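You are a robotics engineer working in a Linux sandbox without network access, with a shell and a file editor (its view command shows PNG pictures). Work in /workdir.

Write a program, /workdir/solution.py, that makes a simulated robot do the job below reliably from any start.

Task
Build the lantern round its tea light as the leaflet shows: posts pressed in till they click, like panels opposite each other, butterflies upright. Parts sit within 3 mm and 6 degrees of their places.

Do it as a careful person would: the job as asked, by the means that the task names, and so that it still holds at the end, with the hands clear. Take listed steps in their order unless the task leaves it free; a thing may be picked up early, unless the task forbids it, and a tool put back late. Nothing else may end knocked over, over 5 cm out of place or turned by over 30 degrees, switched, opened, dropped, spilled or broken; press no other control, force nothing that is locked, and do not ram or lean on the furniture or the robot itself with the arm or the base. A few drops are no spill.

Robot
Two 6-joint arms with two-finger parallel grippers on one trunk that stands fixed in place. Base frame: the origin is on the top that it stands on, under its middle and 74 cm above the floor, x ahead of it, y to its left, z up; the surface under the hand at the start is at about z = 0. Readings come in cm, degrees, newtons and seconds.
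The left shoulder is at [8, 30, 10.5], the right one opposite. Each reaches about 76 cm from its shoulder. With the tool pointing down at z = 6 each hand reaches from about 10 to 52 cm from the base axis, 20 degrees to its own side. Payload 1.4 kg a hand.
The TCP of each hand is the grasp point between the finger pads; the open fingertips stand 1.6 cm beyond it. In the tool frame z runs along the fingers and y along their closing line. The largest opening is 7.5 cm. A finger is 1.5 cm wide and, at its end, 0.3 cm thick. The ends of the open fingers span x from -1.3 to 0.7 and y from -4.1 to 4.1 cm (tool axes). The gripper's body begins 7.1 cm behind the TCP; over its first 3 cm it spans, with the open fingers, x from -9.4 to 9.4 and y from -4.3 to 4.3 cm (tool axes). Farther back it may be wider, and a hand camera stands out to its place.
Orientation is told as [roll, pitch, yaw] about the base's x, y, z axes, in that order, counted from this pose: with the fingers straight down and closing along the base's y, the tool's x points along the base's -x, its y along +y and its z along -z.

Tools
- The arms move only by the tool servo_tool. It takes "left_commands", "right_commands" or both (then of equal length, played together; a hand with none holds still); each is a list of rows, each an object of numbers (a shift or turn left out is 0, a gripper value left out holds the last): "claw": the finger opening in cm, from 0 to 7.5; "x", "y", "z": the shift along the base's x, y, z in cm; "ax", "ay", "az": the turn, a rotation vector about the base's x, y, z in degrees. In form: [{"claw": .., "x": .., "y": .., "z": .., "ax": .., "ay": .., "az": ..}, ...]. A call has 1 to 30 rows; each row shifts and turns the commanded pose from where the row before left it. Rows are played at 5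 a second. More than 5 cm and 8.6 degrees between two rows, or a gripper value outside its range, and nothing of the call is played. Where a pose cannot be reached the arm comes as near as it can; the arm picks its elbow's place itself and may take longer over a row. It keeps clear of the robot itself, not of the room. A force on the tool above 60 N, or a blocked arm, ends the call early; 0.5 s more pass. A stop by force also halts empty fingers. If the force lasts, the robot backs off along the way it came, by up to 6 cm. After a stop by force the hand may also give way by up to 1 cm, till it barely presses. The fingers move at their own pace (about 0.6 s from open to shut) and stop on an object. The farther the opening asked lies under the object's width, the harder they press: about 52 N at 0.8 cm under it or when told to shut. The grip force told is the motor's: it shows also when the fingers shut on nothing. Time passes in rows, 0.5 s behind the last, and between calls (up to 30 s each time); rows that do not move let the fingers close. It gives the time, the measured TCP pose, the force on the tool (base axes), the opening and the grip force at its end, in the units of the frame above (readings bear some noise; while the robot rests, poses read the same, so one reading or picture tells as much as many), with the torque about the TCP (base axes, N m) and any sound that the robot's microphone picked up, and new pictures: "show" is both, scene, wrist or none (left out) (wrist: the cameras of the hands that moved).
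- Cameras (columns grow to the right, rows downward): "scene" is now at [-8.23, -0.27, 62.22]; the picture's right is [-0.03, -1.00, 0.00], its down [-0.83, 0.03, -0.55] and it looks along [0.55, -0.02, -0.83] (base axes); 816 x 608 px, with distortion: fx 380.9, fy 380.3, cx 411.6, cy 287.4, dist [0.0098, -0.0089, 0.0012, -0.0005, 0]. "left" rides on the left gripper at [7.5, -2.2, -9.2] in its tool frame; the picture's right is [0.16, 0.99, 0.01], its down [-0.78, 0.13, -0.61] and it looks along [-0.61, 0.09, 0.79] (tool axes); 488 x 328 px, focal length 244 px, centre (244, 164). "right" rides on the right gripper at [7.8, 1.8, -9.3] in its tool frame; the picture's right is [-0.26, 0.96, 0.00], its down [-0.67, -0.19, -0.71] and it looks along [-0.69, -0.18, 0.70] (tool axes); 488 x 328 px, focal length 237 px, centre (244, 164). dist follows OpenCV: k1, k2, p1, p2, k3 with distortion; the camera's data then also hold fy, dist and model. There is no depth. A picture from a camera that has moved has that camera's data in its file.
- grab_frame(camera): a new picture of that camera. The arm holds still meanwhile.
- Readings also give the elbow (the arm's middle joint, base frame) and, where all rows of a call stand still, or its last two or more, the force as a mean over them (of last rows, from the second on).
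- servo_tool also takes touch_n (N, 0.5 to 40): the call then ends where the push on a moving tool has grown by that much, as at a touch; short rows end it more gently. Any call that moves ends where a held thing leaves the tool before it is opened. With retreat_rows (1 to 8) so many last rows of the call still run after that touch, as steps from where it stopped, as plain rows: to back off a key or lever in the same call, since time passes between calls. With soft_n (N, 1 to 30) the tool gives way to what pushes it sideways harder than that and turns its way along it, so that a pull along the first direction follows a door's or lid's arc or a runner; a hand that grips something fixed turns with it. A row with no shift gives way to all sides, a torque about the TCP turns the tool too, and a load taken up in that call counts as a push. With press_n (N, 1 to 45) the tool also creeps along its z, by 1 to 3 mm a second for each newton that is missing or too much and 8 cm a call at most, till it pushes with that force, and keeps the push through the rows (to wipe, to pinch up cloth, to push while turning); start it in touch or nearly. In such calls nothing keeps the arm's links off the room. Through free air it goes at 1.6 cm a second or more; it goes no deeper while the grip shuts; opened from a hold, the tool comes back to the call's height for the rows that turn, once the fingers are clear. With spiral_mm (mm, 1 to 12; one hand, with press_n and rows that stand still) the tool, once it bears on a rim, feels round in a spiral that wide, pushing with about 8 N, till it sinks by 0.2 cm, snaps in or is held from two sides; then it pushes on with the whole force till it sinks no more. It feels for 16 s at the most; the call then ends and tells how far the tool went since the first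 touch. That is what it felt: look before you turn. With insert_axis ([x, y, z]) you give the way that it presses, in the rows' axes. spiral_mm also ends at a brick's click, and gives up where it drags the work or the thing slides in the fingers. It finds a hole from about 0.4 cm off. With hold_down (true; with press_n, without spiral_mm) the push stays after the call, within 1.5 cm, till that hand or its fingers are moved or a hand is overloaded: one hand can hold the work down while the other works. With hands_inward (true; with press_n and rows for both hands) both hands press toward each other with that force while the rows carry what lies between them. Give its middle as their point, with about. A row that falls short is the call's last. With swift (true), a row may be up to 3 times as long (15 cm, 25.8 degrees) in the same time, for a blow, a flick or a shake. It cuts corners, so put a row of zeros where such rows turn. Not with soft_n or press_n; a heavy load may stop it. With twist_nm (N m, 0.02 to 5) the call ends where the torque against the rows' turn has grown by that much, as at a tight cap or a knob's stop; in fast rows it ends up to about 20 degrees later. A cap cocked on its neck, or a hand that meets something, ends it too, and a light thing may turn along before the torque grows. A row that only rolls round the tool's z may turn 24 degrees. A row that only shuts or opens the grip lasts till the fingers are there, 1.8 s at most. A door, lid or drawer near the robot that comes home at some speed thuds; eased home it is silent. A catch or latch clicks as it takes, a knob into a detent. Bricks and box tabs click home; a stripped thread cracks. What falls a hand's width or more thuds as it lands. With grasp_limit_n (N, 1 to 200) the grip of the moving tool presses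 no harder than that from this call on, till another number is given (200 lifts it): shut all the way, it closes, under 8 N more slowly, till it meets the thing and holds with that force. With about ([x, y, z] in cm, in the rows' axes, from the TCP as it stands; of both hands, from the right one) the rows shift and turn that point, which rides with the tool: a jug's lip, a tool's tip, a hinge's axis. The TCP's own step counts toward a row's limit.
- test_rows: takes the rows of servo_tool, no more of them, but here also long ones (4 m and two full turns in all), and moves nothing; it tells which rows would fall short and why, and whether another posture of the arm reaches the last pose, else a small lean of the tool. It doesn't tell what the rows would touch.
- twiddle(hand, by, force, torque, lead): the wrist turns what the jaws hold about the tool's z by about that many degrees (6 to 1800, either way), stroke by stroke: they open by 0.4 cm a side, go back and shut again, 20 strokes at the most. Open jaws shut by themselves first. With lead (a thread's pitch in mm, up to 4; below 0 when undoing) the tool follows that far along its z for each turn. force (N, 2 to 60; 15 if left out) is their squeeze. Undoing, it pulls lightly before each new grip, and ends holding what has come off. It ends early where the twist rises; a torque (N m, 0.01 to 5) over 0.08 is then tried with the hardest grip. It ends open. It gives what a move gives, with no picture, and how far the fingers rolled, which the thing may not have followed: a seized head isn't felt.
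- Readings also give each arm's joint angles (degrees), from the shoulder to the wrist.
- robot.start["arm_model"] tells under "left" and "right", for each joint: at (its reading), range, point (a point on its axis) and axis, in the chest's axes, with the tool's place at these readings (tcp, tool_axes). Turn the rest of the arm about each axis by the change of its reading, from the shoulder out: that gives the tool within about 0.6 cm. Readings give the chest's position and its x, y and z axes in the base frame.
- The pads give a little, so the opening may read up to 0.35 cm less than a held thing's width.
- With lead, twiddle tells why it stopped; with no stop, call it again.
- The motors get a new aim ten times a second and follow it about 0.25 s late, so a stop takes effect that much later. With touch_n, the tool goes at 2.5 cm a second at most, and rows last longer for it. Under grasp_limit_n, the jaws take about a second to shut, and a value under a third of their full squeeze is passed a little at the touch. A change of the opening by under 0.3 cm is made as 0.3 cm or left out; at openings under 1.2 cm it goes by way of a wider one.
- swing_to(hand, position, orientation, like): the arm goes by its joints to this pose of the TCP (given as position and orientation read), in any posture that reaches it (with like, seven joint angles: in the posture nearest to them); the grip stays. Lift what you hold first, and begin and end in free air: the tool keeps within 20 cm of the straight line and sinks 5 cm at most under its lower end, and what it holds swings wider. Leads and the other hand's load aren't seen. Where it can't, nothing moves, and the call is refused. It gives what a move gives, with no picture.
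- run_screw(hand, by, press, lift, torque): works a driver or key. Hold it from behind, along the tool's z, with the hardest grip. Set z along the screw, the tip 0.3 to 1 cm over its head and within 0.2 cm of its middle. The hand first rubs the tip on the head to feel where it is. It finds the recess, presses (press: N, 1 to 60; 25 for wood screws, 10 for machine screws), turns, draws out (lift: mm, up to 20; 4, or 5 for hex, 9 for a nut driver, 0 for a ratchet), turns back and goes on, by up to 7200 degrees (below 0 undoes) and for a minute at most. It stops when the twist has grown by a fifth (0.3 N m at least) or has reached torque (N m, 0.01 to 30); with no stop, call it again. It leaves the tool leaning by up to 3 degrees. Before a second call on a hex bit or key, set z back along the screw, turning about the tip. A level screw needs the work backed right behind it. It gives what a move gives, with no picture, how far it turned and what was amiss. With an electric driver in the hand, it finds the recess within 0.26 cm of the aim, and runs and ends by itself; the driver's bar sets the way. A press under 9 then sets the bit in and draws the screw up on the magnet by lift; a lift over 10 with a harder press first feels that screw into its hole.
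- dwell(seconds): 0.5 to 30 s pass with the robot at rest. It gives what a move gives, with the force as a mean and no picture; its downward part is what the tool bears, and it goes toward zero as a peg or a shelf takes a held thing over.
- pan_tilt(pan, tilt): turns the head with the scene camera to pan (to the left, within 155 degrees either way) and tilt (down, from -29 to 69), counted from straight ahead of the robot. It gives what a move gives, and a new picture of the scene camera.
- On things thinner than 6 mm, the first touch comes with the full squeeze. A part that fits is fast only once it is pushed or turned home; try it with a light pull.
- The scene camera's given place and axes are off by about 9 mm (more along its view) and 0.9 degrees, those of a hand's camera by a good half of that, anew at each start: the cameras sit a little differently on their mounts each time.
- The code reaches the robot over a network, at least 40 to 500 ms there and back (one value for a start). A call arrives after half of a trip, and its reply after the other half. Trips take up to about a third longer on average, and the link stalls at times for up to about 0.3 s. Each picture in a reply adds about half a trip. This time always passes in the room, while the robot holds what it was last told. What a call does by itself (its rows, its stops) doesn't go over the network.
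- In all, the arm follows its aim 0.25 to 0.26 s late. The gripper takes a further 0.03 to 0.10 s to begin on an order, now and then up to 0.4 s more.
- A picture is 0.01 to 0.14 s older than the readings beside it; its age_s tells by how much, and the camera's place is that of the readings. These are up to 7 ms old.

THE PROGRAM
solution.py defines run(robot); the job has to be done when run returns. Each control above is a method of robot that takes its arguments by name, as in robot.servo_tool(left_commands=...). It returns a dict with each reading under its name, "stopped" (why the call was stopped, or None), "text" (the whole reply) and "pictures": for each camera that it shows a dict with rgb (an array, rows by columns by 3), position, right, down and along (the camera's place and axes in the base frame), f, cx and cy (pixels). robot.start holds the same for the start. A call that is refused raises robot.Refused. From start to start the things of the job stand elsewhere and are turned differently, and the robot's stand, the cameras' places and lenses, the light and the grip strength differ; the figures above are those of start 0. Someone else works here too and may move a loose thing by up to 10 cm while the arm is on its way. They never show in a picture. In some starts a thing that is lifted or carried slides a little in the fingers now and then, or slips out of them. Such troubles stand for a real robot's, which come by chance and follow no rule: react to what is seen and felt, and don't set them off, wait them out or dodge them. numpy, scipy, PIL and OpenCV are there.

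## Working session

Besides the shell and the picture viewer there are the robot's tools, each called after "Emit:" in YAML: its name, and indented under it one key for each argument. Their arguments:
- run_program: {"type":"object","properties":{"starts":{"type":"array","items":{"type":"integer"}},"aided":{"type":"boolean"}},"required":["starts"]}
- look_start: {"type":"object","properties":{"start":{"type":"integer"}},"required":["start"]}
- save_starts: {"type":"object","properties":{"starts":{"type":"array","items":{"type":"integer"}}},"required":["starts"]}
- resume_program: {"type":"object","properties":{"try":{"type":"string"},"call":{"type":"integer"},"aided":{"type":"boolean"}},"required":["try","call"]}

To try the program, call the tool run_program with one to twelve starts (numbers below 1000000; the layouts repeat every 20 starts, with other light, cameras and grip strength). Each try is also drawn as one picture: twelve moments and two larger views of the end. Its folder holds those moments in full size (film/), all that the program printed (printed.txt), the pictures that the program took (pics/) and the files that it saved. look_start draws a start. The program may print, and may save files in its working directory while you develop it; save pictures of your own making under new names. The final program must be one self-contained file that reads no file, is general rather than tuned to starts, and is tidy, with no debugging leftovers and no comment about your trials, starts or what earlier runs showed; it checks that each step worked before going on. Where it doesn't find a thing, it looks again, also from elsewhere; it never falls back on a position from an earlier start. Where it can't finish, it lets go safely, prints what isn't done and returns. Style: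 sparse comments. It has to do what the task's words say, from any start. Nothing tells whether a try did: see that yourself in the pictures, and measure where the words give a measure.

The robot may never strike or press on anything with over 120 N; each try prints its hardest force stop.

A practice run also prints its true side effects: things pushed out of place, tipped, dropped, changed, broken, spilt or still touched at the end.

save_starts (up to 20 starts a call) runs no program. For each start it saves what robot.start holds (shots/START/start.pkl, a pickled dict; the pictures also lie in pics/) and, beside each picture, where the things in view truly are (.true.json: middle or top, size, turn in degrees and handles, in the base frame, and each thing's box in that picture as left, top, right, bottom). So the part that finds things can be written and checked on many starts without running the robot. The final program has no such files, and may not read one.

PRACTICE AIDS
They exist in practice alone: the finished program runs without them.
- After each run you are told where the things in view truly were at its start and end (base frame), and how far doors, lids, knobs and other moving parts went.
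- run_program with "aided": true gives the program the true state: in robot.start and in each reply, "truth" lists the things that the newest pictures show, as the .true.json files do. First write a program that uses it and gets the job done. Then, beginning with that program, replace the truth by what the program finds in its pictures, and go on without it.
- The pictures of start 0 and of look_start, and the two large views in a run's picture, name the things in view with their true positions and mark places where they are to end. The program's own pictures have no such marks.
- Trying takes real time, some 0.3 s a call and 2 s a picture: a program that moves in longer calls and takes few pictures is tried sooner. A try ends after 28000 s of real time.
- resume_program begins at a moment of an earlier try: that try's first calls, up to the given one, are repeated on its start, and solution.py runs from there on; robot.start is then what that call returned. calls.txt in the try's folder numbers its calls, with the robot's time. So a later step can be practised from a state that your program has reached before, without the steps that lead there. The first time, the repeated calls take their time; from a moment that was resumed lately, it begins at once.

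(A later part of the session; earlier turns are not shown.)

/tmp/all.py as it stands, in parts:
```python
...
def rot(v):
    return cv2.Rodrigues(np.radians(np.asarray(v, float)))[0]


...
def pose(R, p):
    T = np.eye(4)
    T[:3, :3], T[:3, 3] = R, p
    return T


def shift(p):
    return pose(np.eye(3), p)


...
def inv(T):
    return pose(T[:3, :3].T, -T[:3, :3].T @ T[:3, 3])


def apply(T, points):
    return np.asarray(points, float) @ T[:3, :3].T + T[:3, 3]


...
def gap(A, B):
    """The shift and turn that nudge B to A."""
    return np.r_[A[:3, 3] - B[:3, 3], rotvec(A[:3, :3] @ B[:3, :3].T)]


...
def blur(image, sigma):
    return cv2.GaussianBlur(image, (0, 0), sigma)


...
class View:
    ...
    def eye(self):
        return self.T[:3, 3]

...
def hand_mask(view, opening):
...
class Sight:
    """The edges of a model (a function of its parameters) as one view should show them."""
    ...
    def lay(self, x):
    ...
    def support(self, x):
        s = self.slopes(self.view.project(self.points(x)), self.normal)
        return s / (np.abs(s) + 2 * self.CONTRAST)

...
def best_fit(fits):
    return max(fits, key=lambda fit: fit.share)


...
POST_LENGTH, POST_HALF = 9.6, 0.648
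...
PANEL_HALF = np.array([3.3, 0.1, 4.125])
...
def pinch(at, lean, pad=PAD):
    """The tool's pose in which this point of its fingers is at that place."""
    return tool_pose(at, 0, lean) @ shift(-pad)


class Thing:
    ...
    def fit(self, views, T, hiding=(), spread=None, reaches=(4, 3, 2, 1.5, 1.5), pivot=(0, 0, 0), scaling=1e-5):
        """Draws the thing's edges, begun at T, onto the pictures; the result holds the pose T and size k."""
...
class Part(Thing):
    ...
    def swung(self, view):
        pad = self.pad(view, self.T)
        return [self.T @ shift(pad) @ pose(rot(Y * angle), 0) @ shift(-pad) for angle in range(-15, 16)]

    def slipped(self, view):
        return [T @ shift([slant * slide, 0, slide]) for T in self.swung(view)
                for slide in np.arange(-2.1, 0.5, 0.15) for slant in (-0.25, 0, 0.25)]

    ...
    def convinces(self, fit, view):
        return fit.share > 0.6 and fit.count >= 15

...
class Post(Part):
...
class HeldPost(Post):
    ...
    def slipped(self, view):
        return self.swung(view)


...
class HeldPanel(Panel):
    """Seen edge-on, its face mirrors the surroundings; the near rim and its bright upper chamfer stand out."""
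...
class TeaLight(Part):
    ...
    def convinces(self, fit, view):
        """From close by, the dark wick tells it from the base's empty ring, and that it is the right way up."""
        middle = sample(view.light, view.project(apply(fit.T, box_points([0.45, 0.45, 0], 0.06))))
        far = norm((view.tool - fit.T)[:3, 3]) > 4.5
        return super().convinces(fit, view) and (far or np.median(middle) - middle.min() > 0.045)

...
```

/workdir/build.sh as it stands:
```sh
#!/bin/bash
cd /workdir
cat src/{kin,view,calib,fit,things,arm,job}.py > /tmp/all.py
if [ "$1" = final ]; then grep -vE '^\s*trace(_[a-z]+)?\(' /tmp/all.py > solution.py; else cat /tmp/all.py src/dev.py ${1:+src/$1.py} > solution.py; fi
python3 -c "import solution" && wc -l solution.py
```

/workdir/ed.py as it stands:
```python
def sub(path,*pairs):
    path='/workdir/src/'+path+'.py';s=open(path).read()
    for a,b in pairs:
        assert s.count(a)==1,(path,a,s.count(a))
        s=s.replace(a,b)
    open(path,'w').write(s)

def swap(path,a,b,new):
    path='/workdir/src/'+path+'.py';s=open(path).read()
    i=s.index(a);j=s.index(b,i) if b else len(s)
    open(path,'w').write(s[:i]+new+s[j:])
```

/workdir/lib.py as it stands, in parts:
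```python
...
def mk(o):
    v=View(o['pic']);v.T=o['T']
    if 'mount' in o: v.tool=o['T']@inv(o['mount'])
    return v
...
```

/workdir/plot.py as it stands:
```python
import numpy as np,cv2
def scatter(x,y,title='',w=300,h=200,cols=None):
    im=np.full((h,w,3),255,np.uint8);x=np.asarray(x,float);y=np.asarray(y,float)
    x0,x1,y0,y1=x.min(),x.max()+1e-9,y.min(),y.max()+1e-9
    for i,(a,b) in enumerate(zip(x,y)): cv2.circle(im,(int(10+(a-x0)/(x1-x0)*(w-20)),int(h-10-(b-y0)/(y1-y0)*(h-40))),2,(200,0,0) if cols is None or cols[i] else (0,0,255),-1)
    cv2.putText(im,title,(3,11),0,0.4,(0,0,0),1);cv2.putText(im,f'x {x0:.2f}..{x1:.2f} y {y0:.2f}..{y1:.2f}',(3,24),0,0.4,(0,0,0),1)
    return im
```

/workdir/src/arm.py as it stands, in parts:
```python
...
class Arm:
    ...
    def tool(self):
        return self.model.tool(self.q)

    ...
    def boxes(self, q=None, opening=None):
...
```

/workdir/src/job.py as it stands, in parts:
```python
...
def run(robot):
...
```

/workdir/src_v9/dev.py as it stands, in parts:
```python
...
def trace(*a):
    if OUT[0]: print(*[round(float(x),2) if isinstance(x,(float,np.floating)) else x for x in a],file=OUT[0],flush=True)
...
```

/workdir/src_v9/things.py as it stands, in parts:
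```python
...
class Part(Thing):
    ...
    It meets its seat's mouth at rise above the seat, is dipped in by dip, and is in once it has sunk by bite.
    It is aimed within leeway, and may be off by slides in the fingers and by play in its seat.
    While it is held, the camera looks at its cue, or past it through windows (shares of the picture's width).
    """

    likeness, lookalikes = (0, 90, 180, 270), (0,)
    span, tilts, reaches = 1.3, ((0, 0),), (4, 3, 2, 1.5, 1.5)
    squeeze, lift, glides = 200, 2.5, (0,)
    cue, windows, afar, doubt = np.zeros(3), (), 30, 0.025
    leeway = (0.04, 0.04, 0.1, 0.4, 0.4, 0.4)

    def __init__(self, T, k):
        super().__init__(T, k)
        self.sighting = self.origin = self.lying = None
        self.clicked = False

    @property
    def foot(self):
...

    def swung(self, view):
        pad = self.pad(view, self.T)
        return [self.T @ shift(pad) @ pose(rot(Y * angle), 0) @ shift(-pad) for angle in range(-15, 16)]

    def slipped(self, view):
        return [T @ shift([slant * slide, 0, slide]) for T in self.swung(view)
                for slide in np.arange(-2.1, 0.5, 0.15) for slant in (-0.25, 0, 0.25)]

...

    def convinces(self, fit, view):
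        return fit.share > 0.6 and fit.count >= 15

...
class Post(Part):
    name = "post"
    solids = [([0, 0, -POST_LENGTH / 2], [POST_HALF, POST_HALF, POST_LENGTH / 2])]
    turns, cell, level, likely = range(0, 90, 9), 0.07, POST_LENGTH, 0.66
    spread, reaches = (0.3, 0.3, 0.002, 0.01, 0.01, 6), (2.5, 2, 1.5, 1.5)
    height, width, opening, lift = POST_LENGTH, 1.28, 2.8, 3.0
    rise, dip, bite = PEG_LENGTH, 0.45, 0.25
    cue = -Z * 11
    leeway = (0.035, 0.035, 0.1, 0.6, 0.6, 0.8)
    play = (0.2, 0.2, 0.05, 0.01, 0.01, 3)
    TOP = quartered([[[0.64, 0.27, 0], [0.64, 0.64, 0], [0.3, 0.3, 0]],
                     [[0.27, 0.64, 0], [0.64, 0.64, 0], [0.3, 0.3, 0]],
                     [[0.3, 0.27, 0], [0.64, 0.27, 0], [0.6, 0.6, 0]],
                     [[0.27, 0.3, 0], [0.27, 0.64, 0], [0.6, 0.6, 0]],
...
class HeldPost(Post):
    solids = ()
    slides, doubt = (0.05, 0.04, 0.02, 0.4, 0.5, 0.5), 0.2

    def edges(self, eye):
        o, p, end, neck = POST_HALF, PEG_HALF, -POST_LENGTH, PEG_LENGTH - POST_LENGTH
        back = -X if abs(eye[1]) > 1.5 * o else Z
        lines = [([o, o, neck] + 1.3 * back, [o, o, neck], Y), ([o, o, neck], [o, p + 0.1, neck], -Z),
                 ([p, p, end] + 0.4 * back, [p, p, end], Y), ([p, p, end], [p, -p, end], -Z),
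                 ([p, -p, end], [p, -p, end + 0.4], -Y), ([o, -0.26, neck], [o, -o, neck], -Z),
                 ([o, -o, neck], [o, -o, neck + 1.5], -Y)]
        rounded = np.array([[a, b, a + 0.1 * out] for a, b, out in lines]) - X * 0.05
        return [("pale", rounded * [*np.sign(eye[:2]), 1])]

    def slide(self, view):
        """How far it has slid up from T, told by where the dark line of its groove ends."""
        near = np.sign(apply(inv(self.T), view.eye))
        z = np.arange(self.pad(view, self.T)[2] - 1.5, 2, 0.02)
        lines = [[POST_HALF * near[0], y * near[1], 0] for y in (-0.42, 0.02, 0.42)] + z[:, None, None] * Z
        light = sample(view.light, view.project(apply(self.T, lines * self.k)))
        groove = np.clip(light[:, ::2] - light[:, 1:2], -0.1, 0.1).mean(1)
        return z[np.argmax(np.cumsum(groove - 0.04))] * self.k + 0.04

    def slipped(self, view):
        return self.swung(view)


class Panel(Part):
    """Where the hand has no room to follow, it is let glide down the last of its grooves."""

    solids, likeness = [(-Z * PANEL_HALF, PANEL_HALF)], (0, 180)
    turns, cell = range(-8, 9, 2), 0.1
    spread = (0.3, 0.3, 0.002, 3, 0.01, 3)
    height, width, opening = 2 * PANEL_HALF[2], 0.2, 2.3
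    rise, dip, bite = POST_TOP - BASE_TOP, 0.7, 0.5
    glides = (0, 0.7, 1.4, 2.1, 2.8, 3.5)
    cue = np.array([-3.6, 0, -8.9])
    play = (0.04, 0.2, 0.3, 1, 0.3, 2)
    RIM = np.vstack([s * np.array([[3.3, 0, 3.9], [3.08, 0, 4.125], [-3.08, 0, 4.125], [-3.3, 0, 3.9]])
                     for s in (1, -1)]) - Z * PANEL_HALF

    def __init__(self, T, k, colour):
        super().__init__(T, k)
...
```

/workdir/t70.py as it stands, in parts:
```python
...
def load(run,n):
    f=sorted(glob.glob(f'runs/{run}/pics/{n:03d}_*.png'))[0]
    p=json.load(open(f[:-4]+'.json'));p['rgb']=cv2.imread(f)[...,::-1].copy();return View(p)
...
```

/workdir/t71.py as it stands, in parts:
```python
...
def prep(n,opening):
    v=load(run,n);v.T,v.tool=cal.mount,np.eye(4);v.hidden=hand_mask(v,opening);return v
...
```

View /workdir/v/a.png

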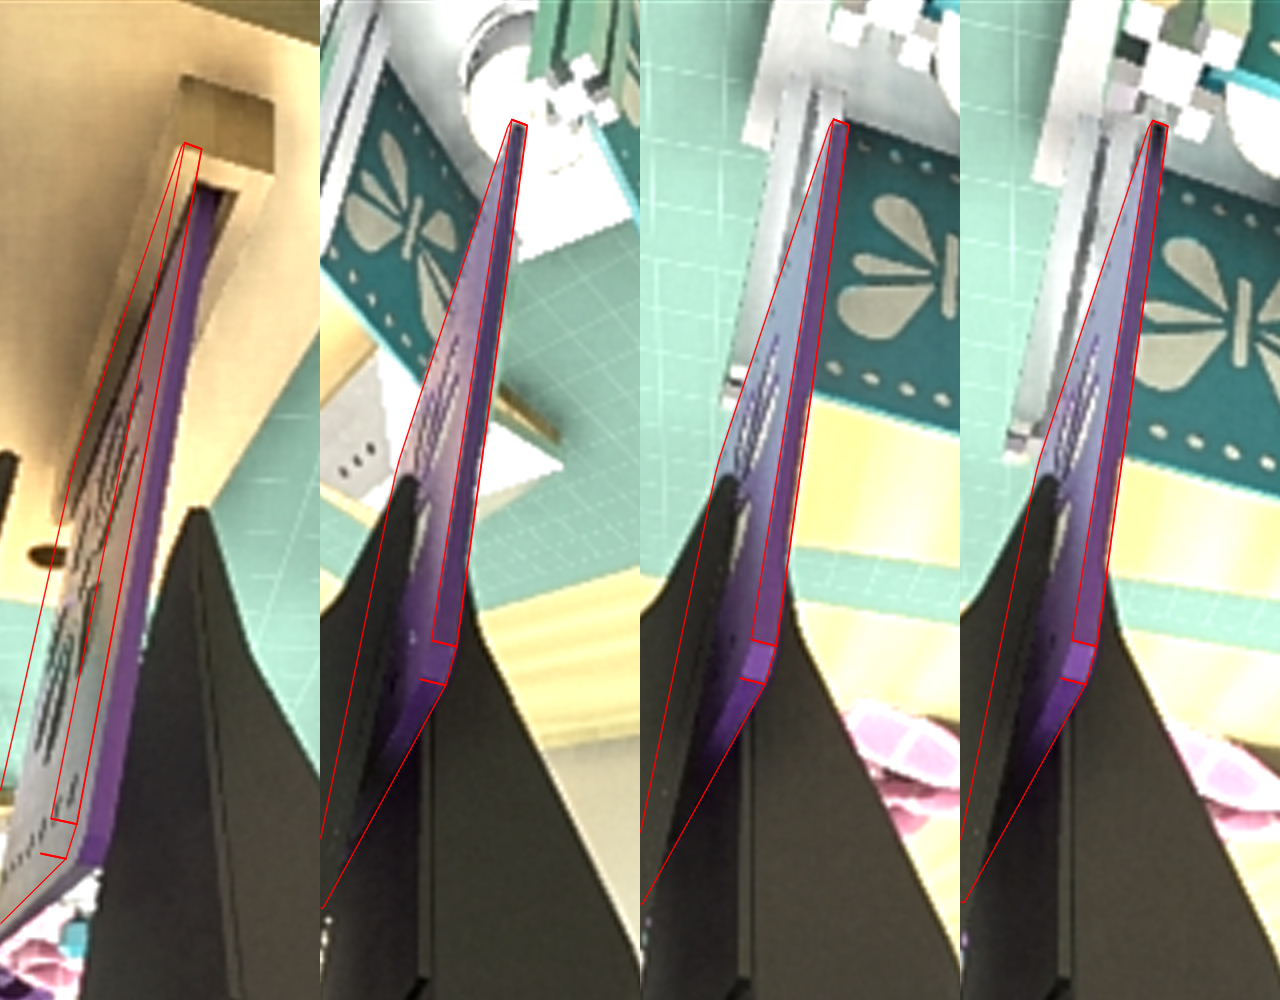

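```bash
cd /workdir && nproc && python3 - <<'EOF'
from ed import sub, swap
swap('things', "    def swung(self, view):", "    def convinces(self, fit, view):\n        return fit.share > 0.6",
'''    def swung(self, view, T):
        pad = self.pad(view, T)
        return [T @ shift(pad) @ pose(rot(Y * angle), 0) @ shift(-pad) for angle in range(-15, 16)]

    def slips(self, view):
        """Groups of poses that it may have slipped to, each after how much better they must fit to be believed."""
        return [(0.025, [T @ shift([slant * slide, 0, slide]) for T in self.swung(view, self.T)
                         for slide in np.arange(-2.1, 0.5, 0.15) for slant in (-0.25, 0, 0.25)])]

    def in_hand(self, view, hiding):
        """Fits it as it hangs between the pads, where it may have slid or swung from T."""
        def fitted(T):
            return self.fit([view], T, hiding, self.slides, pivot=self.pad(view, T))

        sights = [Sight(view, lambda T, edges=edges: apply(T, edges * self.k), blur(getattr(view, feature), 1.2))
                  for feature, edges in self.edges(apply(inv(self.T), view.eye) / self.k)]
        for sight in sights:
            sight.lay(self.T)
        best = fitted(self.T)
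        for doubt, poses in self.slips(view):
            if best.share + doubt < 1:
                poses.sort(key=lambda T: -sum(sight.support(T).sum() for sight in sights))
                moved = best_fit(map(fitted, poses[:3]))
                trace("slips", doubt, best.share, moved.share)
                best = moved if moved.share > best.share + doubt else best
        return best

''')
sub('things',
("    cue, windows, afar, doubt = np.zeros(3), (), 30, 0.025\n", "    cue, windows, afar = np.zeros(3), (), 30\n"),
("    slides, doubt = (0.05, 0.04, 0.02, 0.4, 0.5, 0.5), 0.2\n", "    slides = (0.05, 0.04, 0.02, 0.4, 0.5, 0.5)\n"),
("    def slipped(self, view):\n        return self.swung(view)\n", "    def slips(self, view):\n        return [(0.2, self.swung(view, self.T))]\n"),
("    def slipped(self, view):\n        return [self.T @ shift(Z * z) for z in np.arange(-2.4, 1.5, 0.06)]\n",
 "    def slips(self, view):\n        slid = [self.T @ shift(Z * z) for z in np.arange(-2.4, 1.5, 0.06)]\n        return [(0.025, slid), (0.12, [swung for T in slid for swung in self.swung(view, T)])]\n"),
("height, width, opening, lift = POST_LENGTH, 1.28, 2.8, 3.0", "height, width, opening, lift = POST_LENGTH, 1.28, 2.8, 4.0"),
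("    height, width, opening = 2 * PANEL_HALF[2], 0.2, 2.3\n", "    height, width, opening, lift = 2 * PANEL_HALF[2], 0.2, 2.3, 4.2\n"))
EOF
grep -n "\.lift" src/*.py | cut -c1-190; ls -d runs/*/log.pkl | cut -d/ -f2 | cut -d_ -f1 | uniq -c | tr '\n' ' '
cat > t73.py <<'EOF'
import os;os.environ['OMP_NUM_THREADS']=os.environ['OPENBLAS_NUM_THREADS']='1'
import lib
from lib import *
from multiprocessing import Pool
cv2.setNumThreads(1)
def job(run):
    L=pickle.load(open(run,'rb'));out=[];grasp=None;prev=None;rec=[]
    lib.trace=lambda *a: rec.append(a)
    for i,o in enumerate(L):
        if 'hand' not in o: continue
        names=[t[1] for t in o['things'] if 'panel' in t[1]]
        if o['open']<0.5 and len(names)==3:
            if grasp is None: grasp,slid=o['hold'],0
            colour='teal' if sum('teal' in n for n in names)==1 else 'purple'
            k=o['things'][-1][3];v=mk(o);v.hidden=hand_mask(v,o['open'])
            hid=[b for c,n,T,kk,w in o['things'] if c=='Post' for b in Post(T,kk).boxes(0.05)]
            H=HeldPanel(v.tool@grasp@shift(Z*slid),k,colour);rec.clear();t=time.process_time();f=H.in_hand(v,hid)
            d=gap(inv(v.tool@grasp)@f.T,np.eye(4));r=[a for a in rec if a[1]>0.1]
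            if f.share>0.55 and abs(d[2]-slid)>0.2 and abs(d[4])<2: slid=d[2]
            out.append((run.split('/')[1],i,colour,f.share,r[0][3]-r[0][2] if r else -1,d,time.process_time()-t))
        else: grasp=None
    return out
if __name__=='__main__':
    runs=[r for n in sys.argv[1:] for r in sorted(glob.glob(f'runs/{n}_*/log.pkl'))]
    R=[x for o in Pool().map(job,runs,1) for x in o];pickle.dump(R,open('t73.pkl','wb'))
    print(len(R),'share',np.percentile([r[3] for r in R],[1,5,25,50,75]),'gain',np.percentile([r[4] for r in R],[50,90,99,99.7]),'cpu',np.mean([r[6] for r in R]))
    for r in sorted(R,key=lambda r:-r[4])[:25]: print(*r[:3],round(r[3],2),round(r[4],2),r[5])
EOF
timeout 560 python3 t73.py 030 028
```

```text
2
src/job.py:344:        if part.origin is part.T and not arm.line(shift(Z * part.lift) @ arm.tool):
src/job.py:540:            poses = [lying.T @ turn @ shift(Z * z) @ grip for z in (0, lying.lift)]
src/job.py:735:            if self.strain(arm, [part.T @ grip, shift(Z * part.lift) @ part.T @ grip], boxes, [part.opening]) < np.inf:
src/job.py:737:        arm.travel(shift(Z * part.lift) @ part.T @ grip, self.obstacles(arm))
src/job.py:740:            arm.trim(shift(Z * part.lift * height) @ part.T @ grip, (self.hold @ part.foot)[:3, 3], part.leeway)
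      1 003       4 004       2 005       2 006       1 007       2 008       2 009       4 012       3 013       6 016       8 017      12 018       6 019      12 020       4 021       8 022      11 023       6 027      12 028       5 029      12 030 491 share [0.65 0.72 0.81 0.86 0.9 ] gain [0.   0.03 0.05 0.07] cpu 0.3522403239348269
030_start97 72 teal 0.58 0.1 [ 0.01 -0.   -0.02 -0.04 -0.02  0.08]
028_start95 66 teal 0.81 0.08 [ 0.    0.01 -0.09  0.09 -0.07 -0.11]
028_start96 83 teal 0.77 0.06 [ 0.01 -0.01  0.02  0.1  -0.05 -0.1 ]
028_start96 82 teal 0.79 0.06 [-0.02  0.01  0.01  0.05  0.03 -0.06]
028_start87 78 teal 0.77 0.06 [ 0.07 -0.12 -0.43  0.12 -0.31 -1.93]
030_start101 91 purple 0.86 0.05 [ 0.02 -0.05 -0.74  0.32 -0.21 -0.5 ]
028_start95 94 purple 0.72 0.05 [ 0.01  0.03 -0.72 -0.27 -0.09 -0.07]
028_start87 86 teal 0.71 0.05 [ 0.02 -0.05  0.    0.2  -0.09 -0.46]
030_start109 117 purple 0.71 0.05 [ 0.05  0.01  0.19  0.09 -0.07 -0.15]
028_start96 81 teal 0.78 0.05 [-0.03  0.01  0.01  0.05  0.03 -0.08]
030_start109 106 purple 0.85 0.04 [-0.05 -0.01 -0.18  0.   -0.09 -0.1 ]
030_start109 92 teal 0.79 0.04 [-0.02  0.   -0.14 -0.15 -0.07  0.41]
030_start109 95 teal 0.78 0.04 [-0.01  0.   -0.07 -0.18 -0.07  0.31]
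030_start106 73 teal 0.85 0.04 [ 0.02  0.01 -0.04 -0.04 -0.1  -0.05]
030_start108 86 purple 0.85 0.04 [ 0.03 -0.02 -0.38  0.26 -0.2  -0.66]
030_start97 81 teal 0.75 0.04 [ 0.03 -0.01 -0.72 -0.12 -0.09  0.16]
028_start87 110 purple 0.81 0.04 [-0.01 -0.04 -0.08  0.49 -0.02 -0.22]
030_start104 87 purple 0.84 0.04 [ 0.    0.02 -0.03 -0.02 -0.1   0.05]
030_start102 74 teal 0.88 0.04 [ 0.04 -0.01  0.02  0.06 -0.07 -0.05]
030_start97 76 teal 0.77 0.04 [ 0.11  0.01 -0.73 -0.17 -0.41  0.1 ]
030_start103 102 purple 0.87 0.04 [ 0.02  0.   -0.02  0.01 -0.09  0.27]
030_start109 94 teal 0.76 0.04 [-0.01  0.   -0.07 -0.18 -0.06  0.29]
028_start86 83 purple 0.8 0.04 [ 0.01 -0.02 -0.06  0.19 -0.11 -0.51]
028_start91 70 teal 0.75 0.04 [ 0.08  0.02 -0.03  0.04 -0.2  -0.19]
030_start97 65 teal 0.75 0.04 [-0.02 -0.01  0.04 -0.1   0.09  0.01]
```

```bash
cd /workdir && cat > t74.py <<'EOF'
from t71 import *
grasp=inv(pinch([0,0,-4.4],22));slid=0
for n in (356,358,374,381,397,400,411,418,421,431,447,489,491,502):
    v=prep(n,0.2);H=HeldPanel(grasp@shift(Z*slid),k,'purple');f=H.in_hand(v,[])
    d=gap(inv(grasp)@f.T,np.eye(4));print(n,round(f.share,2),H.pad(v,f.T),d[3:],'foot',apply(inv(grasp)@f.T,[0,0,-8.5]))
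    if abs(d[2]-slid)>0.2: slid=d[2]
EOF
python3 t74.py | tail -14
cat > t75.py <<'EOF'
from t73 import *
CASES=[(a,s) for a in (-12,-8,-4,-2,2,4,8) for s in (0,0.8)]
def job(run):
    L=pickle.load(open(run,'rb'));out=[];n=0;rec=[]
    lib.trace=lambda *a: rec.append(a)
    for i,o in enumerate(L):
        if 'hand' not in o: continue
        names=[t[1] for t in o['things'] if 'panel' in t[1]]
        if o['open']<0.5 and len(names)==3:
            n+=1
            if n!=3: continue
            colour='teal' if sum('teal' in n for n in names)==1 else 'purple'
            k=o['things'][-1][3];v=mk(o);v.hidden=hand_mask(v,o['open'])
            H=HeldPanel(v.tool@o['hold'],k,colour);true=H.in_hand(v,[]).T;pad=H.pad(v,true);row=[]
            for a,s in CASES:
                H.T=true@shift(pad)@pose(rot(-Y*a),0)@shift(-pad)@shift(Z*s);rec.clear();f=H.in_hand(v,[]);r=[a for a in rec if a[1]>0.1]
                e=gap(inv(true@H.foot)@f.T@H.foot,np.eye(4));row.append([f.share,r[0][3]-r[0][2] if r else 0,e[0],e[2],e[4]])
            out.append(row)
        else: n=0
    return out
if __name__=='__main__':
    R=np.array([x for o in Pool().map(job,sorted(glob.glob('runs/030_*/log.pkl')),1) for x in o]);print(len(R))
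    for j,c in enumerate(CASES): print(c,'share',np.median(R[:,j,0]).round(2),'gain',np.percentile(R[:,j,1],[10,50,90]),'err x,z,turn 50/90',np.percentile(np.abs(R[:,j,2:]),50,axis=0),np.percentile(np.abs(R[:,j,2:]),90,axis=0))
EOF
timeout 560 python3 t75.py
```

```text
356 0.81 [ 0.07 -0.01 -3.51] [-0.22 -7.79 -0.01] foot [ 0.61 -0.01 -9.36]
358 0.86 [-0.02 -0.02 -3.38] [-0.18 -7.07 -0.19] foot [ 0.65  0.   -9.48]
374 0.92 [ 0.06 -0.01 -3.5 ] [-0.16 -7.79 -0.04] foot [ 0.62 -0.   -9.36]
381 0.86 [ 0.07 -0.   -3.49] [-0.05 -7.72 -0.18] foot [ 0.61 -0.   -9.37]
397 0.89 [ 0.06 -0.01 -3.5 ] [-0.14 -7.77 -0.14] foot [ 0.61 -0.01 -9.36]
400 0.91 [-0.04 -0.02 -3.37] [-0.31 -7.17 -0.29] foot [ 0.68 -0.01 -9.49]
411 0.89 [-0.04 -0.03 -3.36] [-0.18 -7.13 -0.14] foot [ 0.68  0.01 -9.49]
418 0.88 [ 0.14  0.01 -3.61] [-0.01 -8.51 -0.16] foot [ 0.59 -0.01 -9.26]
421 0.95 [ 0.04 -0.01 -3.48] [-0.21 -7.85 -0.23] foot [ 0.64 -0.01 -9.38]
431 0.87 [ 0.05 -0.01 -3.48] [-0.08 -7.81 -0.16] foot [ 0.64 -0.   -9.38]
447 0.88 [-0.05 -0.03 -3.36] [-0.27 -7.21 -0.07] foot [ 0.69  0.01 -9.49]
489 0.82 [-0.04 -0.03 -3.36] [-0.42 -7.16  0.02] foot [ 0.68 -0.01 -9.49]
491 0.91 [ 0.05 -0.   -3.47] [-0.08 -7.78 -0.21] foot [ 0.63 -0.01 -9.39]
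502 0.87 [ 0.14 -0.01 -3.25] [-0.13 -9.53 -0.05] foot [ 0.73 -0.   -9.6 ]
48
(-12, 0) share 0.86 gain [0.16 0.23 0.43] err x,z,turn 50/90 [0.02 0.08 0.63] [0.03 0.11 0.79]
(-12, 0.8) share 0.86 gain [0.16 0.24 0.33] err x,z,turn 50/90 [0.02 0.08 0.61] [0.04 0.11 1.01]
(-8, 0) share 0.87 gain [0.13 0.19 0.25] err x,z,turn 50/90 [0.02 0.09 0.64] [0.29 0.13 3.72]
(-8, 0.8) share 0.87 gain [0.12 0.19 0.24] err x,z,turn 50/90 [0.02 0.09 0.61] [0.29 0.15 3.73]
(-4, 0) share 0.8 gain [0.06 0.09 0.14] err x,z,turn 50/90 [0.12 0.08 3.18] [0.35 0.27 3.87]
(-4, 0.8) share 0.82 gain [0.06 0.11 0.17] err x,z,turn 50/90 [0.04 0.11 2.35] [0.42 0.32 3.92]
(-2, 0) share 0.86 gain [0.   0.01 0.03] err x,z,turn 50/90 [0.04 0.17 1.28] [0.06 0.21 1.62]
(-2, 0.8) share 0.86 gain [0.   0.   0.04] err x,z,turn 50/90 [0.05 0.18 1.32] [0.18 0.21 1.93]
(2, 0) share 0.85 gain [-0.    0.    0.04] err x,z,turn 50/90 [0.05 0.16 1.5 ] [0.18 0.19 1.86]
(2, 0.8) share 0.85 gain [0.   0.   0.04] err x,z,turn 50/90 [0.06 0.17 1.53] [0.16 0.23 1.87]
(4, 0) share 0.83 gain [0.   0.04 0.13] err x,z,turn 50/90 [0.28 0.3  3.6 ] [0.4  0.33 3.89]
(4, 0.8) share 0.84 gain [0.   0.03 0.13] err x,z,turn 50/90 [0.25 0.31 3.69] [0.39 0.35 3.88]
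(8, 0) share 0.85 gain [0.03 0.14 0.2 ] err x,z,turn 50/90 [0.03 0.11 0.72] [0.76 0.66 7.71]
(8, 0.8) share 0.85 gain [0.04 0.15 0.2 ] err x,z,turn 50/90 [0.03 0.1  0.66] [0.69 0.7  7.76]
```

```bash
cd /workdir && python3 - <<'EOF'
from ed import sub
sub('things', ("(0.12, [swung", "(0.09, [swung"))
sub('job', ("for height in (0.7, 0.5):", "for height in (1.9, 1.3):"),
    ("shift(Z * part.lift * height) @ part.T @ grip", "shift(Z * height) @ part.T @ grip"))
EOF
./build.sh final; python3 lint.py; grep -c trace solution.py; grep -n "slipped(\|\.doubt" solution.py; rm -rf src_v10; cp -r src src_v10; cp solution.py final_v10.py; diff final_v9.py solution.py
```

```text
2212 solution.py
never read [('run', 2198), ('_', 493)]
default never passed __init__ k
0
829c829
<     cue, windows, afar, doubt = np.zeros(3), (), 30, 0.025
---
>     cue, windows, afar = np.zeros(3), (), 30
856,862c856,863
<     def swung(self, view):
<         pad = self.pad(view, self.T)
<         return [self.T @ shift(pad) @ pose(rot(Y * angle), 0) @ shift(-pad) for angle in range(-15, 16)]
< 
<     def slipped(self, view):
<         return [T @ shift([slant * slide, 0, slide]) for T in self.swung(view)
<                 for slide in np.arange(-2.1, 0.5, 0.15) for slant in (-0.25, 0, 0.25)]
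---
>     def swung(self, view, T):
>         pad = self.pad(view, T)
>         return [T @ shift(pad) @ pose(rot(Y * angle), 0) @ shift(-pad) for angle in range(-15, 16)]
> 
>     def slips(self, view):
>         """Groups of poses that it may have slipped to, each after how much better they must fit to be believed."""
>         return [(0.025, [T @ shift([slant * slide, 0, slide]) for T in self.swung(view, self.T)
>                          for slide in np.arange(-2.1, 0.5, 0.15) for slant in (-0.25, 0, 0.25)])]
865a867,869
>         def fitted(T):
>             return self.fit([view], T, hiding, self.slides, pivot=self.pad(view, T))
> 
870,874c874,880
<         starts = sorted(self.slipped(view), key=lambda T: -sum(sight.support(T).sum() for sight in sights))
<         kept, *others = [self.fit([view], T, hiding, self.slides, pivot=self.pad(view, T))
<                          for T in (self.T, *starts[:3])]
<         moved = best_fit(others)
<         return moved if moved.share > kept.share + self.doubt else kept
---
>         best = fitted(self.T)
>         for doubt, poses in self.slips(view):
>             if best.share + doubt < 1:
>                 poses.sort(key=lambda T: -sum(sight.support(T).sum() for sight in sights))
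>                 moved = best_fit(map(fitted, poses[:3]))
>                 best = moved if moved.share > best.share + doubt else best
>         return best
910c916
<     height, width, opening, lift = POST_LENGTH, 1.28, 2.8, 3.0
---
>     height, width, opening, lift = POST_LENGTH, 1.28, 2.8, 4.0
956c962
<     slides, doubt = (0.05, 0.04, 0.02, 0.4, 0.5, 0.5), 0.2
---
>     slides = (0.05, 0.04, 0.02, 0.4, 0.5, 0.5)
977,978c983,984
<     def slipped(self, view):
<         return self.swung(view)
---
>     def slips(self, view):
>         return [(0.2, self.swung(view, self.T))]
987c993
<     height, width, opening = 2 * PANEL_HALF[2], 0.2, 2.3
---
>     height, width, opening, lift = 2 * PANEL_HALF[2], 0.2, 2.3, 4.2
1025,1026c1031,1033
<     def slipped(self, view):
<         return [self.T @ shift(Z * z) for z in np.arange(-2.4, 1.5, 0.06)]
---
>     def slips(self, view):
>         slid = [self.T @ shift(Z * z) for z in np.arange(-2.4, 1.5, 0.06)]
>         return [(0.025, slid), (0.09, [swung for T in slid for swung in self.swung(view, T)])]
2176c2183
<         for height in (0.7, 0.5):
---
>         for height in (1.9, 1.3):
2178c2185
<             arm.trim(shift(Z * part.lift * height) @ part.T @ grip, (self.hold @ part.foot)[:3, 3], part.leeway)
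---
>             arm.trim(shift(Z * height) @ part.T @ grip, (self.hold @ part.foot)[:3, 3], part.leeway)
```

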